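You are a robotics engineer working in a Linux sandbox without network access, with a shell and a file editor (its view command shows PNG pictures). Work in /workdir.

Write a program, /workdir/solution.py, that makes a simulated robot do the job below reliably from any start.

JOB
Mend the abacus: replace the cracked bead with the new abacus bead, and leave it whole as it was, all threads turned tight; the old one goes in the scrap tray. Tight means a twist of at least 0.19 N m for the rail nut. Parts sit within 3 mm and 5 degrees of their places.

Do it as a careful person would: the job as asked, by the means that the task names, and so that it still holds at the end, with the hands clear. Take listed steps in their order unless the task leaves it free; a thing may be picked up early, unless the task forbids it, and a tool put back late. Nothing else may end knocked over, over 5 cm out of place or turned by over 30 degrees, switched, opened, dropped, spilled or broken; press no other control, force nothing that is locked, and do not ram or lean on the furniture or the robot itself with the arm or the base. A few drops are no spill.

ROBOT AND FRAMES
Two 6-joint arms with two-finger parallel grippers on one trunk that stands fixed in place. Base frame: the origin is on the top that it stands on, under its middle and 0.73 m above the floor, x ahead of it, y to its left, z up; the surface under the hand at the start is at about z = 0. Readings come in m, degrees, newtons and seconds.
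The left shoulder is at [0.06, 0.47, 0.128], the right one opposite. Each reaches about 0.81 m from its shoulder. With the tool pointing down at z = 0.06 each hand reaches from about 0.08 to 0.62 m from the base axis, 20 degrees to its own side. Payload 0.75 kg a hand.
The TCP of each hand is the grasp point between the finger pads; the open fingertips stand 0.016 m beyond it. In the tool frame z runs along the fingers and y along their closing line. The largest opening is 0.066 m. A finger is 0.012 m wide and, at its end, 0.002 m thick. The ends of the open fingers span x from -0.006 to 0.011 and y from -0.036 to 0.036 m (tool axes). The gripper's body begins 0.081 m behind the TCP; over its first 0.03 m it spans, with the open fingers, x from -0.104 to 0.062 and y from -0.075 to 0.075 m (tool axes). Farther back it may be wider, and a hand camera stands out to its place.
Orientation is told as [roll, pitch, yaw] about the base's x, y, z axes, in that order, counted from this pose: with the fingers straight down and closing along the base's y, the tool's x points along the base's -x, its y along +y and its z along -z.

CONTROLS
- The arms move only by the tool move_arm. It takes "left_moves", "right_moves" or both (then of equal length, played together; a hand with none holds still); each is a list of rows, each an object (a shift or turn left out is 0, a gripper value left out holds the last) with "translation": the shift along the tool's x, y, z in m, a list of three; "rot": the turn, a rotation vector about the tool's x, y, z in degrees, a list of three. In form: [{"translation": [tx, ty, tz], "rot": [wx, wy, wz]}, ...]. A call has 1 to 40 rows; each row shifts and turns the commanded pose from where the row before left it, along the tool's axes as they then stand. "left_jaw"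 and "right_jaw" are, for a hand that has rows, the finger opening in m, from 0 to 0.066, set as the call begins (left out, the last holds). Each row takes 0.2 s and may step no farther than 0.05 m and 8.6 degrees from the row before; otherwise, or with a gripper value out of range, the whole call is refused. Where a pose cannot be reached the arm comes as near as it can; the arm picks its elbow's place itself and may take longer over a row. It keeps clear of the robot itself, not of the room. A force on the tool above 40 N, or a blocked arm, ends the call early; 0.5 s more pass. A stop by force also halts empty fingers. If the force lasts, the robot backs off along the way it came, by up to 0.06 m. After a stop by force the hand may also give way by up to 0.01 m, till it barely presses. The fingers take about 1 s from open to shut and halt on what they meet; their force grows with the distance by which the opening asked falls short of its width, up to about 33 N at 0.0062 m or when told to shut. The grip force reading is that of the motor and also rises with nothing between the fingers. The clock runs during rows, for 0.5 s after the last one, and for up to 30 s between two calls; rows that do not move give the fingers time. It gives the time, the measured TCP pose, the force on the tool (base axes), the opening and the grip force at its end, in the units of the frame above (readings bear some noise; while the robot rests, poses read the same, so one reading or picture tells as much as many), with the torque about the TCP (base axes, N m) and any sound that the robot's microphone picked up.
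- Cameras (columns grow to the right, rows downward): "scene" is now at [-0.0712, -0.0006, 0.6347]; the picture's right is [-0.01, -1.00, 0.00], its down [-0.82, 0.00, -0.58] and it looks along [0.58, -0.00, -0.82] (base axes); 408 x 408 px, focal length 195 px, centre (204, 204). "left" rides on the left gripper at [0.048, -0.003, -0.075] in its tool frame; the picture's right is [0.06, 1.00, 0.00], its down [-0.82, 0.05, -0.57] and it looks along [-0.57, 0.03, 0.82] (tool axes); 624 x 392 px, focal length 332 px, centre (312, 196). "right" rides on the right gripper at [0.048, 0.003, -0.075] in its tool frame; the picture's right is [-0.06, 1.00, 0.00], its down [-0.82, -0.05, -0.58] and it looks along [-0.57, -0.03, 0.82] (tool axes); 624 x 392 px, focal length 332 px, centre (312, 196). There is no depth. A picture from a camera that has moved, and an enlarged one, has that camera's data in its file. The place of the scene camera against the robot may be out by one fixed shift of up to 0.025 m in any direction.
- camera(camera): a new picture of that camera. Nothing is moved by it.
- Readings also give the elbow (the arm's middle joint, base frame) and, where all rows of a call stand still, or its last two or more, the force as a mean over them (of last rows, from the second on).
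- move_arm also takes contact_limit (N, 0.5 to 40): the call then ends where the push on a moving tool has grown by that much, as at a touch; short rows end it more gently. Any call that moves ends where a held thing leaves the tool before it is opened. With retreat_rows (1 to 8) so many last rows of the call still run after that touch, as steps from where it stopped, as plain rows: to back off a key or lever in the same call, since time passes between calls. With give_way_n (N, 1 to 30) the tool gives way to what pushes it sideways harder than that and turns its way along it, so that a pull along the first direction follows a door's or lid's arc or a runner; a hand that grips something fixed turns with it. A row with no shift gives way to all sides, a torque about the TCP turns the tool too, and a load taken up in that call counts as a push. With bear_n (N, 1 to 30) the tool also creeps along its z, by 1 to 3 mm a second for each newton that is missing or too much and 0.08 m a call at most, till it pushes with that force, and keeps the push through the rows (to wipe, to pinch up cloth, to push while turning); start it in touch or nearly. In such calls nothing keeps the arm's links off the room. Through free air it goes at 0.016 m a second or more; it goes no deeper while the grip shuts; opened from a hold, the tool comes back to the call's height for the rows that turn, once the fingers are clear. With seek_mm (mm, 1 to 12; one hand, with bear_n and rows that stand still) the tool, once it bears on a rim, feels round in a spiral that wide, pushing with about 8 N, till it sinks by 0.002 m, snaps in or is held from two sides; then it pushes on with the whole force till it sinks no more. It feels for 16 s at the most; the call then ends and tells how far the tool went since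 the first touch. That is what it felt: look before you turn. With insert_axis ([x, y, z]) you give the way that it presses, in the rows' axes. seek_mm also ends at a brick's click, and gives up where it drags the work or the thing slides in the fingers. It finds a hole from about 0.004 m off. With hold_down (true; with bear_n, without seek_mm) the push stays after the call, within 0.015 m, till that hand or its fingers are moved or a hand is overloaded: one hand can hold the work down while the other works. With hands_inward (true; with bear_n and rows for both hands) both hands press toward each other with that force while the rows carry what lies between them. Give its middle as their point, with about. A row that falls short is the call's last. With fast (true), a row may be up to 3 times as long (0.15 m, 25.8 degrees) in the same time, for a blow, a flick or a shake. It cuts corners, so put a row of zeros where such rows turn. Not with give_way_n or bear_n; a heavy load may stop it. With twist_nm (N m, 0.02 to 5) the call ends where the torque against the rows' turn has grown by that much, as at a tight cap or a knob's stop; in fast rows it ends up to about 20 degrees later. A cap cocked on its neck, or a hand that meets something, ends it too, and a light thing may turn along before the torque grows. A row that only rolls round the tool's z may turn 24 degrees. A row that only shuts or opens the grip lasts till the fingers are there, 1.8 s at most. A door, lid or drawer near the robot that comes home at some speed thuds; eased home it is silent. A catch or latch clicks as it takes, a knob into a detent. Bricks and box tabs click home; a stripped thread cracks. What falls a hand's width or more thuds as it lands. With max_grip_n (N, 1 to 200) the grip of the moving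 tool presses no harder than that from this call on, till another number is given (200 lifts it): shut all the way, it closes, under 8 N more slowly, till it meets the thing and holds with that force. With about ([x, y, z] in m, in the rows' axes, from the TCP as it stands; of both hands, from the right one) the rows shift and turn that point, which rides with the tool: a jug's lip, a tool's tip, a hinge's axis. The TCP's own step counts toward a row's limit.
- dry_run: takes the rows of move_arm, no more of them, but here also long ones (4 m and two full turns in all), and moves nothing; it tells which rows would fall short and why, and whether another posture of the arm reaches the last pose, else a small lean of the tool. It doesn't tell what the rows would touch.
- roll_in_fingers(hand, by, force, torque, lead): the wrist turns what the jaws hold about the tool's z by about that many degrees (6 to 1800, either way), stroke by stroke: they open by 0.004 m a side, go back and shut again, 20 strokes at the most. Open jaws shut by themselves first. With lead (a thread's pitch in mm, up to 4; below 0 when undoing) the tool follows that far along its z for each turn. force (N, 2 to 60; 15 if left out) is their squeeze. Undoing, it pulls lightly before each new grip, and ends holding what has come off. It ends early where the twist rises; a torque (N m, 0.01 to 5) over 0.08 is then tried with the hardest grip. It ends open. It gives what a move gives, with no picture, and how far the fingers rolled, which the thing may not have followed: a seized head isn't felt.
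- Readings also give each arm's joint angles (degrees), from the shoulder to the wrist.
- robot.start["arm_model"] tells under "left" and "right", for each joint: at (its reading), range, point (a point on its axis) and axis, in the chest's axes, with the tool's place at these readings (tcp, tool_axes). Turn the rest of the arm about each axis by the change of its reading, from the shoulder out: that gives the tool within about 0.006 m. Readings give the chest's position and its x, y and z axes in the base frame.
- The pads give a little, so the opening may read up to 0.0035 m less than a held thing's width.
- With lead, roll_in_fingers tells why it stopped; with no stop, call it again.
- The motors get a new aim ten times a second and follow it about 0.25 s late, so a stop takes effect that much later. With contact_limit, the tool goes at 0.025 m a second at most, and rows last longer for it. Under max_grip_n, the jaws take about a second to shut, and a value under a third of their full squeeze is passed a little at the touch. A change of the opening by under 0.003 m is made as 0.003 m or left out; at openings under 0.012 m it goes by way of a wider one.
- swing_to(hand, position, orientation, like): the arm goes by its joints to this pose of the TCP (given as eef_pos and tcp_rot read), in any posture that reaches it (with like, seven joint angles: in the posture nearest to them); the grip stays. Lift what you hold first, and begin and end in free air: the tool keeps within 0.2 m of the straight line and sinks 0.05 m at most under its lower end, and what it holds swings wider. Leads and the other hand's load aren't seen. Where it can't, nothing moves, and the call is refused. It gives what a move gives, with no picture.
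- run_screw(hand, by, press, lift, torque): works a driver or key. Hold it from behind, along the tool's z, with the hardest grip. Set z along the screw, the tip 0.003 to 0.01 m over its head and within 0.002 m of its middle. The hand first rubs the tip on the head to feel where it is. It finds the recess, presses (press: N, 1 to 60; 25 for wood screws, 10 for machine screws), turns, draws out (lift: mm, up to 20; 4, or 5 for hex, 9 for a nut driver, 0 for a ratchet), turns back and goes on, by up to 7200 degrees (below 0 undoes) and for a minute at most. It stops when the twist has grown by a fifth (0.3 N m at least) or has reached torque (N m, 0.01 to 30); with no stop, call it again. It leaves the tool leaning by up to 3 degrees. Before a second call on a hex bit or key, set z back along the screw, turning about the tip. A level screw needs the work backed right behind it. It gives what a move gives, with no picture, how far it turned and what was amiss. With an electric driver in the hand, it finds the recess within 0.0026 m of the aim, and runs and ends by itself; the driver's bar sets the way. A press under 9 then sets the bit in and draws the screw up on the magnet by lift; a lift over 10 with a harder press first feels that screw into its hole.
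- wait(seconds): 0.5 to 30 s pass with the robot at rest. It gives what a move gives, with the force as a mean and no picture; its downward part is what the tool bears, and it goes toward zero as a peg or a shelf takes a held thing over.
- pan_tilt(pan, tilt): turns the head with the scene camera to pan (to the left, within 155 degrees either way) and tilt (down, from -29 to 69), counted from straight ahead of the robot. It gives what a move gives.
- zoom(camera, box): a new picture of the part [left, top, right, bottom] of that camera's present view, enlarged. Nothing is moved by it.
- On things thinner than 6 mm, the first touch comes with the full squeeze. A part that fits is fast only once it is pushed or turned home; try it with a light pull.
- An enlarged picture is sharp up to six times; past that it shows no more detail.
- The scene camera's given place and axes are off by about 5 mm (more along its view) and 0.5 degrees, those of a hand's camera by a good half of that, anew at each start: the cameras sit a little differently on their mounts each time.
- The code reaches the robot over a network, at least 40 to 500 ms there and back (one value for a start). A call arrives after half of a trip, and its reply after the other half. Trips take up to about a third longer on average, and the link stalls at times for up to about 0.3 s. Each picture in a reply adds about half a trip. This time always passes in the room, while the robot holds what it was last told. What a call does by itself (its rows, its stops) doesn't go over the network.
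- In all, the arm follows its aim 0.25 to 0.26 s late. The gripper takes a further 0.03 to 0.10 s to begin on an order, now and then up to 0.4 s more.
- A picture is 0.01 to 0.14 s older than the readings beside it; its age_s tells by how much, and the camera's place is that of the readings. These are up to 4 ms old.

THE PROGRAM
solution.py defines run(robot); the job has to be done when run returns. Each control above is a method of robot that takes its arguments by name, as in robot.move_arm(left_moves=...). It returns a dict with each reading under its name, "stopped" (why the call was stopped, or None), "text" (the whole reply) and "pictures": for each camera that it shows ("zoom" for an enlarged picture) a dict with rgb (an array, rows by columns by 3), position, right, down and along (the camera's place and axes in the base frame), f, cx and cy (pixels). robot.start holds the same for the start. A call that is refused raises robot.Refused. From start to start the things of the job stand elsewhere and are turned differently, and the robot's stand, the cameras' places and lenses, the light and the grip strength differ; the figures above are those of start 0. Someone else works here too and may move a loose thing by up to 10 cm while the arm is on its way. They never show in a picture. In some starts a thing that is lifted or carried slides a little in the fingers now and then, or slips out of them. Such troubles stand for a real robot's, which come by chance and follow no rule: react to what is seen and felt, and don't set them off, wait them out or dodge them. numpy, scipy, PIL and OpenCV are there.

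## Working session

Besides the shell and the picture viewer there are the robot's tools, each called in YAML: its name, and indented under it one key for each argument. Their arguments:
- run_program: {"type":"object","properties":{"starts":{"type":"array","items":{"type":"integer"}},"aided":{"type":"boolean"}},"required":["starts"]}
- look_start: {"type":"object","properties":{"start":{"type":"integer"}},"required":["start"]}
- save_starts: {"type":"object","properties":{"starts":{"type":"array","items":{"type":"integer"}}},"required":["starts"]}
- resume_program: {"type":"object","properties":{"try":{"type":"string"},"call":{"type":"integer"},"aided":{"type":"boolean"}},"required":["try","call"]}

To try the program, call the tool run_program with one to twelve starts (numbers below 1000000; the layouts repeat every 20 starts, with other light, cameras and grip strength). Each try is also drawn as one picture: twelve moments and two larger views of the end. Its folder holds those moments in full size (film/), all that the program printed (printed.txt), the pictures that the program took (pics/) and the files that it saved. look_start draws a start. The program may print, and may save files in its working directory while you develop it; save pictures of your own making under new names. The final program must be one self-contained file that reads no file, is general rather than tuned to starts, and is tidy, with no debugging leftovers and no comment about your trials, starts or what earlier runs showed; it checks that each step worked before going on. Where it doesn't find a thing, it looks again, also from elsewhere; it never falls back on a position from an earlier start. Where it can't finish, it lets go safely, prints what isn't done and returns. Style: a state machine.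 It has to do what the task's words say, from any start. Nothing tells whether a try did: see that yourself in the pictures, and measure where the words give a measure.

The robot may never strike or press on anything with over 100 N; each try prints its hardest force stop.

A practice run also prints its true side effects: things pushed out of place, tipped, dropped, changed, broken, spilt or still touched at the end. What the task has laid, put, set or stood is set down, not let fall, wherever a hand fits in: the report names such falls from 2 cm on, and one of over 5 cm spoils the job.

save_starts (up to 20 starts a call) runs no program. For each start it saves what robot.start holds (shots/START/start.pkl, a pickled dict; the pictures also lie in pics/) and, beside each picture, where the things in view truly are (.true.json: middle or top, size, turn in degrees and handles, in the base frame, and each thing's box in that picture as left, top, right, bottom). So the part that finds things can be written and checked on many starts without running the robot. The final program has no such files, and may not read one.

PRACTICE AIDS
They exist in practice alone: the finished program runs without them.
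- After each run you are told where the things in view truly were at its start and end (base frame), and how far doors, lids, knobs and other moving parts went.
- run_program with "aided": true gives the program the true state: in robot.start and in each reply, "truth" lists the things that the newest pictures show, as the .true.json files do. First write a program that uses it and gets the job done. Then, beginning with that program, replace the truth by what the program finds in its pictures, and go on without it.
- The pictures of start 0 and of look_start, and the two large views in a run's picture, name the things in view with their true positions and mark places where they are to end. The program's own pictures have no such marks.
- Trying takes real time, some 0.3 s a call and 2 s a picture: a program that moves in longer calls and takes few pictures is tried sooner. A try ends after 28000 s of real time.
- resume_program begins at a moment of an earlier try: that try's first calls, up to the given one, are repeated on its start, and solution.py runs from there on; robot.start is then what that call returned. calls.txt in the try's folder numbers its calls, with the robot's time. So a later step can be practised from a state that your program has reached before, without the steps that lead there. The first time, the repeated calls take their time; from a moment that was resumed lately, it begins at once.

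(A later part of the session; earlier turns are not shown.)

run_program:
  starts: [0,4,6,14]
  aided: true

```text
start 0: the program ran to its end; ended at 545 s after 311 calls; force stops 2, the hardest at 59 N; side effects: none; picture: runs/011_start0/film.png
truly, at the start (base frame, m): abacus bead middle [0.338, 0.168, 0.033], turned -90.0 degrees; abacus bead middle [0.338, 0.134, 0.033], turned -90.0 degrees; abacus bead middle [0.338, 0.1, 0.033], turned -90.0 degrees; abacus bead middle [0.338, 0.066, 0.033], turned -90.0 degrees; abacus bead middle [0.338, 0.032, 0.033], turned -90.0 degrees; abacus beam middle [0.338, 0.1, 0.059], turned -90.0 degrees; abacus bead middle [0.338, 0.168, 0.074], turned -90.0 degrees; abacus bead middle [0.338, 0.168, 0.091], turned -90.0 degrees; abacus bead middle [0.338, 0.168, 0.108], turned -90.0 degrees; abacus bead middle [0.338, 0.168, 0.125], turned -90.0 degrees; abacus bead middle [0.338, 0.134, 0.074], turned -90.0 degrees; abacus bead middle [0.338, 0.134, 0.091], turned -90.0 degrees; abacus bead middle [0.338, 0.134, 0.108], turned -90.0 degrees; abacus bead middle [0.338, 0.134, 0.125], turned -90.0 degrees; abacus bead middle [0.338, 0.1, 0.074], turned -90.0 degrees; abacus bead middle [0.196, -0.002, 0.009], turned 164.0 degrees
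truly, at the end (base frame, m): abacus bead middle [0.337, 0.101, 0.033], turned -90.0 degrees; abacus bead middle [0.337, 0.067, 0.033], turned -90.0 degrees; abacus bead middle [0.337, 0.033, 0.033], turned -90.0 degrees; abacus beam middle [0.338, 0.101, 0.059], turned -90.0 degrees; abacus bead middle [0.338, 0.169, 0.125], turned -90.0 degrees; abacus bead middle [0.338, 0.135, 0.125], turned -90.0 degrees; abacus bead middle [0.338, 0.101, 0.074], turned -90.0 degrees; abacus bead middle [0.196, -0.002, 0.009], turned 164.0 degrees; abacus bead middle [0.135, 0.221, 0.009], turned -91.0 degrees; abacus bead middle [0.343, 0.317, 0.009], turned 0.0 degrees; abacus bead middle [0.338, 0.067, 0.074], turned -90.0 degrees; abacus bead middle [0.338, 0.067, 0.091], turned -90.0 degrees; abacus bead middle [0.338, 0.067, 0.108], turned -90.0 degrees; abacus bead middle [0.338, 0.067, 0.125], turned -90.0 degrees; abacus bead middle [0.338, 0.033, 0.074], turned -90.0 degrees; abacus bead middle [0.338, 0.033, 0.091], turned -90.0 degrees
Not done, as the cracked bead was not found: the new bead is not in its place; the bead is not in its place; the bead is not in its place; the rail is not in its place; the near rail nut is not in its place; the far rail nut is not in its place; the cracked bead is not in the scrap tray.
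t 544 stops 2

start 4: the program ran to its end; ended at 1035 s after 538 calls; force stops 0; side effects: none; picture: runs/011_start4/film.png
truly, at the start (base frame, m): abacus bead middle [0.288, 0.068, 0.033], turned -90.0 degrees; abacus bead middle [0.288, 0.034, 0.033], turned -90.0 degrees; abacus beam middle [0.288, 0.0, 0.059], turned -90.0 degrees; abacus bead middle [0.288, 0.068, 0.074], turned -90.0 degrees; abacus bead middle [0.288, 0.068, 0.091], turned -90.0 degrees; abacus bead middle [0.288, 0.068, 0.108], turned -90.0 degrees; abacus bead middle [0.288, 0.068, 0.125], turned -90.0 degrees; abacus bead middle [0.288, 0.034, 0.074], turned -90.0 degrees; abacus bead middle [0.288, 0.034, 0.091], turned -90.0 degrees; abacus bead middle [0.288, 0.034, 0.108], turned -90.0 degrees; abacus bead middle [0.288, 0.034, 0.125], turned -90.0 degrees; abacus bead middle [0.288, 0.0, 0.074], turned -90.0 degrees; abacus bead middle [0.13, -0.023, 0.009], turned -77.0 degrees; abacus bead middle [0.288, 0.0, 0.108], turned -90.0 degrees; abacus bead middle [0.288, 0.0, 0.125], turned -90.0 degrees; abacus bead middle [0.288, -0.034, 0.074], turned -90.0 degrees
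truly, at the end (base frame, m): abacus bead middle [0.288, 0.068, 0.033], turned -90.0 degrees; abacus bead middle [0.288, 0.034, 0.033], turned -90.0 degrees; abacus bead middle [0.288, -0.001, 0.033], turned -90.0 degrees; abacus bead middle [0.288, -0.035, 0.033], turned -90.0 degrees; abacus bead middle [0.288, -0.069, 0.033], turned -90.0 degrees; abacus beam middle [0.288, 0.0, 0.059], turned -90.0 degrees; abacus bead middle [0.288, 0.068, 0.074], turned -90.0 degrees; abacus bead middle [0.288, 0.068, 0.091], turned -90.0 degrees; abacus bead middle [0.288, 0.068, 0.108], turned -90.0 degrees; abacus bead middle [0.288, 0.068, 0.125], turned -90.0 degrees; abacus bead middle [0.288, 0.034, 0.074], turned -90.0 degrees; abacus bead middle [0.288, 0.034, 0.091], turned -90.0 degrees; abacus bead middle [0.288, 0.034, 0.108], turned -90.0 degrees; abacus bead middle [0.288, 0.034, 0.125], turned -90.0 degrees; abacus bead middle [0.288, -0.001, 0.074], turned -90.0 degrees; abacus bead middle [0.288, 0.0, 0.091], turned -52.0 degrees
 None
 the twist at the wrist rose to the torque asked for
The abacus is mended, its nuts are tight, and the cracked bead is in the scrap tray.
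t 1035 stops 0

start 6: the program ran to its end; ended at 1024 s after 570 calls; force stops 2, the hardest at 49 N; side effects: none; picture: runs/011_start6/film.png
truly, at the start (base frame, m): abacus beam middle [0.238, 0.1, 0.059], turned -90.0 degrees; abacus bead middle [0.238, 0.168, 0.125], turned -90.0 degrees; abacus bead middle [0.238, 0.1, 0.125], turned -90.0 degrees; abacus bead middle [0.238, 0.066, 0.125], turned -90.0 degrees; abacus rail middle [0.238, 0.1, 0.156], turned -90.0 degrees; rail nut middle [0.238, 0.196, 0.17], turned -90.0 degrees; rail nut middle [0.238, 0.004, 0.17], turned -90.0 degrees; soroban scrap top [0.274, -0.142, 0.004], turned -155.0 degrees; abacus frame middle [0.238, 0.1, 0.091], turned -90.0 degrees; leaflet middle [0.499, 0.278, 0.133], turned -98.0 degrees; scrap tray middle [0.274, -0.142, 0.013], turned -155.0 degrees
truly, at the end (base frame, m): abacus bead middle [0.239, 0.168, 0.033], turned -90.0 degrees; abacus bead middle [0.238, 0.134, 0.033], turned -90.0 degrees; abacus bead middle [0.238, 0.1, 0.033], turned -90.0 degrees; abacus bead middle [0.238, 0.065, 0.033], turned -90.0 degrees; abacus bead middle [0.238, 0.031, 0.033], turned -91.0 degrees; abacus beam middle [0.238, 0.099, 0.059], turned -90.0 degrees; abacus bead middle [0.239, 0.168, 0.125], turned -91.0 degrees; abacus bead middle [0.239, 0.133, 0.074], turned -90.0 degrees; abacus bead middle [0.239, 0.133, 0.091], turned -90.0 degrees; abacus bead middle [0.239, 0.133, 0.108], turned -90.0 degrees; abacus bead middle [0.239, 0.133, 0.125], turned -90.0 degrees; abacus bead middle [0.238, 0.099, 0.074], turned -90.0 degrees; abacus bead middle [0.239, 0.099, 0.091], turned -44.0 degrees; abacus bead middle [0.238, 0.099, 0.108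], turned 128.0 degrees; abacus bead middle [0.238, 0.099, 0.125], turned -133.0 degrees; abacus bead middle [0.238, 0.065, 0.074], turned -90.0 degrees
 the twist at the wrist rose to the torque asked for
 the twist at the wrist rose to the torque asked for
The abacus is mended, its nuts are tight, and the cracked bead is in the scrap tray.
t 1024 stops 2

start 14: the program ran to its end; ended at 1434 s after 961 calls; force stops 0; side effects: none; picture: runs/011_start14/film.png
truly, at the start (base frame, m): abacus beam middle [0.188, 0.1, 0.059], turned -90.0 degrees; abacus bead middle [0.188, 0.168, 0.074], turned -90.0 degrees; abacus bead middle [0.188, 0.168, 0.091], turned -90.0 degrees; abacus bead middle [0.188, 0.168, 0.108], turned -90.0 degrees; abacus bead middle [0.188, 0.168, 0.125], turned -90.0 degrees; abacus bead middle [0.188, 0.134, 0.108], turned -90.0 degrees; abacus bead middle [0.188, 0.134, 0.125], turned -90.0 degrees; abacus bead middle [0.099, -0.097, 0.009], turned 170.0 degrees; abacus bead middle [0.188, 0.1, 0.108], turned -90.0 degrees; abacus bead middle [0.188, 0.1, 0.125], turned -90.0 degrees; abacus bead middle [0.188, 0.066, 0.108], turned -90.0 degrees; abacus bead middle [0.188, 0.066, 0.125], turned -90.0 degrees; abacus bead middle [0.188, 0.032, 0.125], turned -90.0 degrees; abacus rail middle [0.188, 0.1, 0.156], turned -90.0 degrees; rail nut middle [0.188, 0.196, 0.17], turned -90.0 degrees; rail nut middle [0.188, 0.004, 0.17], turned -90.0 degrees
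truly, at the end (base frame, m): abacus bead middle [0.189, 0.168, 0.033], turned -90.0 degrees; abacus bead middle [0.188, 0.134, 0.033], turned -90.0 degrees; abacus bead middle [0.188, 0.1, 0.033], turned -90.0 degrees; abacus bead middle [0.188, 0.065, 0.033], turned -90.0 degrees; abacus bead middle [0.187, 0.031, 0.033], turned -91.0 degrees; abacus beam middle [0.188, 0.1, 0.059], turned -90.0 degrees; abacus bead middle [0.188, 0.168, 0.074], turned -90.0 degrees; abacus bead middle [0.188, 0.168, 0.108], turned -90.0 degrees; abacus bead middle [0.188, 0.168, 0.125], turned -90.0 degrees; abacus bead middle [0.188, 0.134, 0.074], turned -90.0 degrees; abacus bead middle [0.188, 0.134, 0.091], turned -90.0 degrees; abacus bead middle [0.188, 0.134, 0.108], turned -90.0 degrees; abacus bead middle [0.188, 0.134, 0.125], turned -90.0 degrees; abacus bead middle [0.188, 0.1, 0.074], turned -90.0 degrees; abacus bead middle [0.188, 0.1, 0.091], turned 126.0 degrees; abacus bead middle [0.188, 0.099, 0.108], turned -90.0 degrees
 None
 the twist at the wrist rose to the torque asked for
The abacus is mended, its nuts are tight, and the cracked bead is in the scrap tray.
t 1434 stops 2
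```

```bash
cd /workdir; ls; wc -l src/*.py; ls runs | tail -12
```

```text
__pycache__
build.sh
mont.py
old
pics
runs
shots
solution.py
src
start0
tmp
   66 src/a_geom.py
  359 src/b_vision.py
  325 src/c_arm.py
  118 src/d_room.py
  223 src/e_eyes.py
  103 src/f_plan.py
  516 src/g_job.py
   76 src/z_debug.py
 1786 total
009_start3
009_start4
009_start5
009_start6
009_start7
009_start8
009_start9
010_start3
011_start0
011_start14
011_start4
011_start6
```

```bash
cd /workdir; cat src/g_job.py
```

```text
# ---------------------------------------------------------------- the job
TIGHT = .3          # N m; the job asks for 0.19 at least
LIGHT_GRIP = 9      # N; fingers that press no harder slip on a nut that has come home
NUT_JAW = .037
MOST_TRIES = 24


class Job:
    """A state machine. Each state is a method that returns the next one; `choose` picks the next step from where the parts are."""

    def __init__(self, robot):
        self.robot, self.belief = robot, Belief()
        self.room = Room(self.belief)
        self.eyes = Eyes(robot, self.belief, self.room)
        self.arms = [Arm(robot, hand, self.belief) for hand in HANDS]
        self.plan = Planner(self.arms, self.eyes, self.room)
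        self.arm = self.worker = self.part = self.cracked = self.trouble = None
        self.calibrated, self.removal, self.assembly, self.stops = [], [], [], 0

    def run(self):
        state = self.survey
        while state:
            try:
                state = state()
            except (Stopped, self.robot.Refused) as stop:
                self.stops += 1
                if self.stops < 30:
                    state = self.recover
                else:
                    state = self.fail(f'the arms keep stopping ({stop})') if self.stops < 33 else self.report

    def fail(self, trouble):
        self.trouble = self.trouble or trouble
        return self.finish

    # ------------------------------------------------------------ moves and looks that several states share
    def travel(self, T, jaw=None):
        arm = self.arm
        arm.follow(self.plan.route(arm, T), jaw)
        if np.linalg.norm(arm.miss(arm.within_reach(T))[0][:3]) > .012:
            arm.set_aim()
            arm.line(T)

    @staticmethod
    def rest_pose(arm):
        return grasp_pose((.25, .42 * arm.side, .32), -.3 * arm.side)

    def use(self, arm):
        """Put this arm to work and the other out of its way."""
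        if arm is not self.arm:
            if self.arm:
                self.travel(self.rest_pose(self.arm), WIDE)
            self.arm = arm
        if arm not in self.calibrated:
            self.calibrate()
        return arm

    def abacus_views(self, distance, pitches):
        return self.plan.viewpoints(self.arm, apply(self.belief.abacus, UP * .09), distance, pitches)

    def broadside_views(self):
        """Poses that show the beads from the side: the squarest from either side, then others."""
        views = self.abacus_views(.26, (.35, .15)) or self.abacus_views(.34, (.35, .15, .6))
        skew = lambda T: heading(T) - heading(self.belief.abacus)
        return sorted(views, key=lambda T: round(abs(np.cos(skew(T))) / .45))[::2]

    def calibrate(self):
        """Learn how the hand truly lies, from two unlike views of the abacus."""
        arm, used = self.arm, []
        for distance in (.34, .27, .27, .4, .34):
            views = [T for T in self.abacus_views(distance, (-.1, .15, .4)) if all(np.cos(heading(T) - yaw) < .8 for yaw, _ in used)]
            if views and sum(seen for _, seen in used) < 2:
                self.travel(views[0], WIDE)
                used.append((heading(views[0]), self.eyes.sight(arm, arm.picture())))
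        if not any(seen for _, seen in used):
            raise Stopped(f'the {arm.hand} camera does not show the abacus')
        self.calibrated.append(arm)

    def sight(self, without=None):
        return self.eyes.sight(self.arm, self.arm.picture(), without)

    def resight(self):
        """Step back for a clear view of the frame, when a close one has failed."""
        self.belief.jolt()
        for T in self.broadside_views()[:3]:
            self.travel(T)
            if self.sight():
                break
        return self.choose

    def close_on(self, part, hold):
        """Shut the fingers; True if they hold the part."""
        arm = self.arm
        arm.grip(0)
        if not arm.grips(part):
            arm.grip(part.width + .014)
            return False
        arm.load, arm.hold, part.where = part, hold, 'hand'
        return True

    def let_go(self, where):
        arm, part = self.arm, self.arm.load
        T = arm.T @ arm.hold
        arm.load, part.where, part.T = None, where, level(T[:2, 3], heading(T))
        arm.grip(part.width + .014)

    def squarely_held(self):
        hold, wanted = self.arm.hold, self.arm.load.hold()
        along = .02 if self.arm.load.kind == 'rail' else .005
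        return angle_between(hold, wanted) < .09 and (np.abs(hold - wanted)[:3, 3] < (along, .003, .005)).all()

    def is_home(self, part):
        """Look from the side whether the part is at its place, and note it if so."""
        arm, eyes = self.use(part.arm), self.eyes
        self.belief.jolt()
        part.rise = .004 * (part.kind == 'nut')
        views = self.plan.viewpoints(arm, eyes.home(part)[:3, 3], .19, (.3, .1))
        for T in sorted(views, key=lambda T: round(abs(np.cos(heading(T) - heading(self.belief.abacus))) / .45))[:3]:
            self.travel(T, WIDE)
            pic = arm.picture()
            if eyes.sight(arm, pic, part):
                if part.kind == 'nut':
                    found = eyes.find_on_stud(arm, pic, part) is not None
                else:
                    found = eyes.fit_part(arm, pic, part, inv(arm.T) @ eyes.home(part), [.001, .001, .001, .01, .01, .005]) is not None
                if found:
                    part.where = 'stud' if part.kind == 'nut' else 'abacus'
                return found
        return False

    def nut_tool(self, xy, yaw):
        """The tool pose that grips the nut on its stud."""
        nut = self.part
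        return level(xy, heading(self.belief.abacus) + yaw, nut.home[2] + nut.rise) @ inv(nut.hold())

    def face_nut(self, look):
        """With the open fingers round the nut, measure its rise; returns where its axis stands, or None."""
        arm, nut, eyes = self.arm, self.part, self.eyes
        tool = self.nut_tool(eyes.home(nut)[:2, 3], look)
        if np.linalg.norm(arm.miss(tool)[0] * (1, 1, 1, .03, .03, .03)) > .012:
            self.travel(raised(tool, .025), NUT_JAW)
            pic = arm.picture()
            eyes.sight(arm, pic, nut)
            seen = eyes.find_on_stud(arm, pic, nut)
            if seen is None:
                return None
            tool = self.nut_tool(seen[:2, 3], look)
            arm.settle(raised(tool, .025), .002, .004)
            arm.line(tool, .008)
        self.belief.jolt()
        pic = arm.picture()
        eyes.sight(arm, pic, nut)
        seen = eyes.find_on_stud(arm, pic, nut)
        return None if seen is None else seen[:2, 3]

    def turn_nut(self, xy, look, start, end, force, push=0):
        """One stroke of the wrist; the hand begins and ends open at the yaw `look`."""
        arm = self.arm
        if start != look:
            arm.roll(look - start, NUT_JAW, 3)
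        arm.settle(self.nut_tool(xy, start), .001, .0012, .03, .2, tries=4)
        arm.grip(0, force)
        if push:
            arm.line(raised(arm.T, -push), free=False)
        arm.roll(start - end)
        if end != look:
            arm.roll(end - look, NUT_JAW, 4)
        else:
            arm.grip(NUT_JAW)

    # ------------------------------------------------------------ states: getting to know the scene
    def survey(self):
        for arm in self.arms:
            arm.set_aim()
            arm.follow(arm.route(self.rest_pose(arm), .32), WIDE)
            arm.mount = fit_mount(arm.told_mount, [(Picture(self.robot.start['pictures'][arm.hand]), WIDE), (Picture(self.robot.camera(camera=arm.hand)['pictures'][arm.hand]), WIDE)])[0]
        for pan, tilt in ((0, 62), (25, 55), (-25, 55), (0, 45)):
            self.robot.pan_tilt(pan=pan, tilt=tilt)
            T = self.eyes.find_abacus()
            if T is not None:
                self.worker = min(self.arms, key=lambda arm: np.linalg.norm(T[:3, 3] - arm.chain.shoulder))
                facing = np.cos(heading(T) - self.worker.chain.azimuth(T[:3, 3])) < 0
                self.belief.x[:3] = *T[:2, 3], heading(T) + np.pi * facing
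                self.eyes.scan_scene()
                return self.inspect
        return self.fail('the abacus was not found')

    def inspect(self):
        """Find the cracked bead, which has lost its lacquer, and list what has to come off to reach it."""
        arm, eyes, redness = self.use(self.worker), self.eyes, {}
        for T in self.broadside_views()[:4]:
            self.travel(T, WIDE)
            pic = arm.picture()
            if eyes.sight(arm, pic):
                redness.update(eyes.redness(arm, pic))
            order = sorted(redness, key=redness.get)
            if len(order) > 10 and redness[order[1]] - redness[order[0]] > .15:
                break
        else:
            return self.fail('no cracked bead was found')
        rod, tier = order[0]
        old, above = eyes.beads[rod, tier], [eyes.beads[rod, k] for k in TIERS if k > tier]
        self.cracked, new = Part('cracked', 'cracked bead', old.home), Part('bead', 'new bead', old.home, 'lost')
        eyes.parts = [part for part in eyes.parts if part is not old] + [self.cracked, new]
        self.removal = [*eyes.nuts, eyes.rail, *above[::-1], self.cracked]
        self.assembly = [new, *above, eyes.rail, *eyes.nuts]
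        for part in eyes.parts:
            part.arm = self.worker
        for nut in eyes.nuts:
            T = eyes.home(nut, STUD_TOP) @ inv(nut.hold())
            nut.arm = min(self.arms, key=lambda arm: np.linalg.norm(arm.overreach(T)) + .008 * (arm is not self.worker))
        return self.choose

    def due(self):
        """The part that the job goes on with, or None when all is in place."""
        if self.cracked.where == 'abacus':
            return next(part for part in self.removal if part.where in ('abacus', 'stud'))
        if self.cracked.where != 'tray':
            return self.cracked
        return next((part for part in self.assembly if part.where != 'abacus'), None)

    def choose(self):
        if not self.cracked:
            return self.inspect if self.worker else self.survey
        self.part = part = self.arm.load or next(iter(self.eyes.lying('lost')), None) or self.due()
        if not part:
            return self.check
        part.tries += 1
        if part.tries > MOST_TRIES:
            return self.fail(f'too many attempts with the {part.name}')
        stripping = self.cracked.where == 'abacus'
        if part.where == 'hand':
            if part is self.cracked:
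                return self.scrap
            return self.put_on if part is self.due() and self.arm is part.arm and self.squarely_held() else self.set_down
        if part.where in ('lost', 'table'):
            return self.search if part.where == 'lost' else self.pick_up
        if part.kind == 'nut':
            return self.unscrew if stripping else self.screw_on
        return self.take_off

    def seek(self, xy, found):
        """Look at a spot of the table, then over all of it, then into the corners left unseen, until `found` holds."""
        eyes, seen = self.eyes, np.zeros(XY.shape[:2], bool)
        reach = np.min([np.linalg.norm(XY - arm.chain.shoulder[:2], axis=2) for arm in self.arms], 0) < .62
        for k in range(12):
            if k == 1:
                self.travel(self.rest_pose(self.arm))
                seen |= ndimage.binary_erosion(eyes.scan_scene(), iterations=12)
            else:
                if k:
                    unseen = ndimage.gaussian_filter(1. * (reach & ~seen & (self.room.bare | ~self.room.taken)), 15)
                    if unseen.max() < .08:
                        break
                    xy = XY[np.unravel_index(unseen.argmax(), unseen.shape)]
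                    seen |= np.linalg.norm(XY - xy, axis=2) < .03
                view = xy is not None and self.plan.table_view(xy, [self.arm] + [arm for arm in self.arms if arm is not self.arm and not self.arm.load])
                if view:
                    self.use(view[0])
                    self.travel(view[1], None if self.arm.load else WIDE)
                    seen |= ndimage.binary_erosion(eyes.scan_hand(self.arm), iterations=7)
            if found():
                return True
        return False

    def search(self):
        part = self.part
        last = None if part.T is None else part.T[:2, 3]
        if last is not None and np.linalg.norm(last - self.eyes.home(part)[:2, 3]) < .02 and self.is_home(part):
            return self.choose
        if self.seek(last, lambda: part.where != 'lost'):
            return self.choose
        return self.fail(f'the {part.name} was not found')

    # ------------------------------------------------------------ states: taking apart
    def unscrew(self):
        nut = self.part
        arm, (look, far) = self.use(nut.arm), self.plan.stroke(nut)
        nut.where = 'stud'
        for _ in range(16):
            xy = self.face_nut(look)
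            if xy is None:
                nut.where, nut.T = 'lost', self.eyes.home(nut)
                break
            if nut.rise > .0052:
                arm.settle(self.nut_tool(xy, look), .0008, .0012, .03, .2)
                if self.close_on(nut, nut.hold()) and self.pulls_free():
                    break
            self.turn_nut(xy, look, min(look, far), max(look, far), 200)
        return self.choose

    def pulls_free(self):
        """Lift the nut a little; if the frame comes along or it sticks, put it back and let go."""
        arm, start = self.arm, self.arm.T
        arm.line(raised(start, .008), .004, free=False)
        seen = self.eyes.load_on_frame(arm)
        if seen is not None and seen[2, 3] > STUD_TOP - .0015:
            arm.line(raised(start, .025), free=False)
            return True
        arm.line(start, .004, free=False)
        self.let_go('stud')
        return False

    def take_off(self):
        part = self.part
        arm, hold = self.use(part.arm), part.hold()
        tool = lambda height=None: self.eyes.home(part, height) @ inv(hold)
        self.travel(tool(part.entry + .012), part.width + .014)
        if not self.sight():
            return self.resight
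        arm.settle(tool(part.entry + .012), .0015, .004)
        arm.line(tool())
        self.sight()
        arm.settle(tool(), .0008, .001, .012, .012)
        if self.close_on(part, hold):
            arm.line(tool(part.entry + .012), .006, free=False)
            self.eyes.gauge(arm, arm.picture())
        else:
            arm.line(tool(part.entry + .012))
            part.where, part.T = 'lost', self.eyes.home(part)
        self.belief.jolt()
        return self.choose

    # ------------------------------------------------------------ states: the table and the tray
    def set_down(self):
        arm, part, eyes = self.arm, self.part, self.eyes
        spot = self.plan.spot(arm, eyes.tray[:2, 3] if part is self.cracked else eyes.home(part)[:2, 3])
        if spot is None:
            return self.fail(f'there is no free spot for the {part.name}')
        self.travel(raised(spot @ inv(arm.hold), HOVER))
        pic = arm.picture()
        eyes.gauge(arm, pic)
        view = eyes.top_view(arm, pic, 0)
        around = view.seen & patch(spot, part.spine[-1] + .035)
        if (view.green[around] < .5).sum() > max(.15 * around.sum(), 25):
            self.room.bare &= ~(around & (view.green < .5))
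            return self.choose
        arm.line(raised(spot @ inv(arm.hold), -.002), .007, free=False)
        self.let_go('table')
        arm.line(raised(arm.T, HOVER))
        if not eyes.find_on_table(arm, part):
            part.where = 'lost'
        return self.choose

    def pick_up(self):
        part, eyes = self.part, self.eyes
        grasp = self.plan.grasp(part)
        if grasp is None:
            return self.fail(f'the {part.name} lies out of reach')
        arm, hold, planned = self.use(grasp[0]), grasp[1], level(part.T[:2, 3], grasp[2])
        part.T = planned
        self.travel(raised(planned @ inv(hold), HOVER), part.width + .014)
        for height in (.014, 0):
            if not eyes.find_on_table(arm, part):
                eyes.mistakes.append(part.T[:2, 3])
                part.where = 'lost'
            if part.where == 'lost' or np.linalg.norm((part.T - planned)[:2, 3]) > .02:
                return self.choose
            tool = raised((part.T if part.kind == 'rail' else level(part.T[:2, 3], grasp[2])) @ inv(hold), height)
            arm.line(tool, .007)
            arm.settle(tool, .0012 + height / 10, .0012 + height / 5, tries=4)
        held = self.close_on(part, hold)
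        arm.line(raised(tool, HOVER), .008, free=False)
        if held:
            eyes.gauge(arm, arm.picture())
        return self.choose

    def scrap(self):
        arm, part, eyes = self.arm, self.part, self.eyes
        if eyes.tray is None and not self.seek(None, lambda: eyes.tray is not None):
            return self.fail('the scrap tray was not found')
        tool = self.plan.over_tray(arm, arm.hold)
        if tool is None:
            able = [other for other in self.arms if self.plan.over_tray(other, part.hold()) is not None]
            if not able:
                return self.fail('the scrap tray is out of reach')
            part.arm = able[0]
            return self.set_down
        ahead = rot(UP * heading(tool))[:, 0]
        self.travel(pose(.025 * ahead + .08 * UP) @ tool)
        view = eyes.top_view(arm, arm.picture(), TRAY_H * .7)
        expected, red = patch(eyes.tray, TRAY) & view.seen, (view.scarlet > .5) & view.seen
        if (expected ^ red).sum() > .35 * expected.sum():
            last, eyes.tray = eyes.tray[:2, 3], None
            return self.choose if self.seek(last, lambda: eyes.tray is not None) else self.fail('the scrap tray was not found')
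        arm.line(raised(tool, .035))
        arm.settle(raised(tool, .035), .003, .003, tries=2)
        arm.line(tool, .007, free=False)
        self.let_go('tray')
        arm.line(raised(tool, .06), jaw=.04)
        arm.grip(WIDE)
        if not eyes.in_tray(eyes.top_view(arm, arm.picture(), .012)):
            part.where = 'lost'
        return self.choose

    # ------------------------------------------------------------ states: putting together
    def put_on(self):
        arm, part, eyes = self.arm, self.part, self.eyes
        yaw = self.plan.stroke(part)[0] if part.kind == 'nut' else 0
        tool = lambda height, shift=(0, 0, 0): eyes.home(part, height, yaw) @ pose(shift) @ inv(arm.hold)
        toward_arm = np.sign(apply(inv(self.belief.abacus), arm.chain.shoulder)[1])
        aside = (0, .032 * toward_arm, 0) if part.kind == 'rail' else (.015, 0, 0)
        if np.linalg.norm(arm.miss(tool(part.entry))[0][:2]) > .01:
            self.travel(tool(part.entry + .014, aside))
        else:
            arm.line(tool(part.entry + .014, aside))
        pic = arm.picture()
        if not eyes.gauge(arm, pic) or not self.squarely_held():
            return self.set_down
        if not eyes.sight(arm, pic):
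            return self.resight
        arm.line(tool(part.entry + .01))
        arm.line(tool(part.entry + .004), .003)
        eyes.gauge(arm, arm.picture())
        arm.settle(tool(part.entry + .003), .0004, .001, .012, .0025 if part.kind == 'rail' else .1, tries=10)
        arm.line(tool(part.entry - .008), .003, free=False)
        self.belief.jolt()
        if not self.has_sunk(part.entry - .003):
            arm.line(tool(part.entry + .012), .005, free=False)
            return self.choose
        if part.kind != 'nut':
            arm.line(tool(part.home[2] + (-.002 if part.kind == 'rail' else .002)), .005, free=False)
            if not self.has_sunk(part.home[2] + (.002 if part.kind == 'rail' else .008)):
                arm.line(tool(part.entry + .012), .005, free=False)
                return self.choose
        part.rise = (arm.T @ arm.hold)[2, 3] - part.home[2] if part.kind == 'nut' else 0
        self.let_go('stud' if part.kind == 'nut' else 'abacus')
        if part.kind != 'nut':
            arm.line(raised(arm.T, part.entry + .012 - part.home[2]))
        return self.choose

    def has_sunk(self, height):
        """Whether the load is round its rod or studs, and all of it lower than this."""
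        part = self.part
        seen = self.eyes.load_on_frame(self.arm)
        if seen is None:
            seen = inv(self.belief.abacus) @ self.arm.T @ self.arm.hold
        return apply(seen, part.spine)[:, 2].max() < height and np.linalg.norm((seen[:3, 3] - part.home)[:2]) < .004

    def screw_on(self):
        nut = self.part
        self.use(nut.arm)
        look, far = self.plan.stroke(nut)
        for _ in range(14):
            xy = self.face_nut(look)
            if xy is None:
                nut.where, nut.T = 'lost', self.eyes.home(nut)
                break
            if nut.rise < .0014:
                self.arm.roll((look - far) / 2)
                self.arm.settle(self.nut_tool(xy, (look + far) / 2), .0008, .0012, .03, .3)
                return self.tighten
            self.turn_nut(xy, look, max(look, far), min(look, far), LIGHT_GRIP, push=.002 * (nut.rise > .0045))
        return self.choose

    def tighten(self):
        arm, nut = self.arm, self.part
        arm.grip(NUT_JAW)
        lag = arm.aim - arm.q
        reply = arm.read(self.robot.roll_in_fingers(hand=arm.hand, by=900, force=20, torque=TIGHT, lead=1))
        print(reply['text'].split('time_s')[0], reply['stopped'])
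        arm.aim = arm.q + lag
        arm.line(raised(arm.T, .03), jaw=NUT_JAW, free=False)
        arm.set_aim()
        self.belief.jolt()
        nut.where, nut.rise = 'abacus', 0
        return self.choose

    # ------------------------------------------------------------ states: trouble and the end
    def recover(self):
        """After a stop: see whether the load is still there, and back off upward."""
        for arm in self.arms:
            arm.read(self.robot.wait(seconds=.5))
        arm = self.arm
        if arm:
            if arm.load and not arm.grips(arm.load):
                self.let_go('lost')
            elif not arm.load and self.part:
                arm.grip(max(arm.width, self.part.width + .014))
            on_frame = np.abs(apply(inv(self.belief.abacus), arm.T[:3, 3])[1]) < .02
            if arm.load and arm.load.kind == 'nut' and on_frame and self.cracked.where == 'abacus' and arm.T[2, 3] < STUD_TOP + .019:
                self.let_go('stud')
            arm.line(raised(arm.T, max(.03, on_frame * (.21 - arm.T[2, 3]))), free=False)
            arm.set_aim()
        self.belief.jolt()
        return self.finish if self.trouble else self.choose

    def check(self):
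        return self.finish

    def finish(self):
        """Put down anything still held, and take the hand out of the way."""
        arm = self.arm
        if arm and arm.load:
            spot = self.plan.spot(arm, arm.T[:2, 3])
            if spot is not None:
                self.travel(raised(spot @ inv(arm.hold), HOVER))
                arm.line(raised(spot @ inv(arm.hold), -.002), .007, free=False)
                self.let_go('table')
        if arm:
            self.travel(self.rest_pose(arm))
        return self.report

    def report(self):
        if self.trouble:
            undone = [f'the {part.name} is not in its place' for part in self.assembly if part.where != 'abacus']
            undone += ['the cracked bead is not in the scrap tray'] * (not self.cracked or self.cracked.where != 'tray')
            print(f'Not done, as {self.trouble}: ' + '; '.join(undone) + '.')
        else:
            print('The abacus is mended, its nuts are tight, and the cracked bead is in the scrap tray.')


def run(robot):
    Job(robot).run()
```

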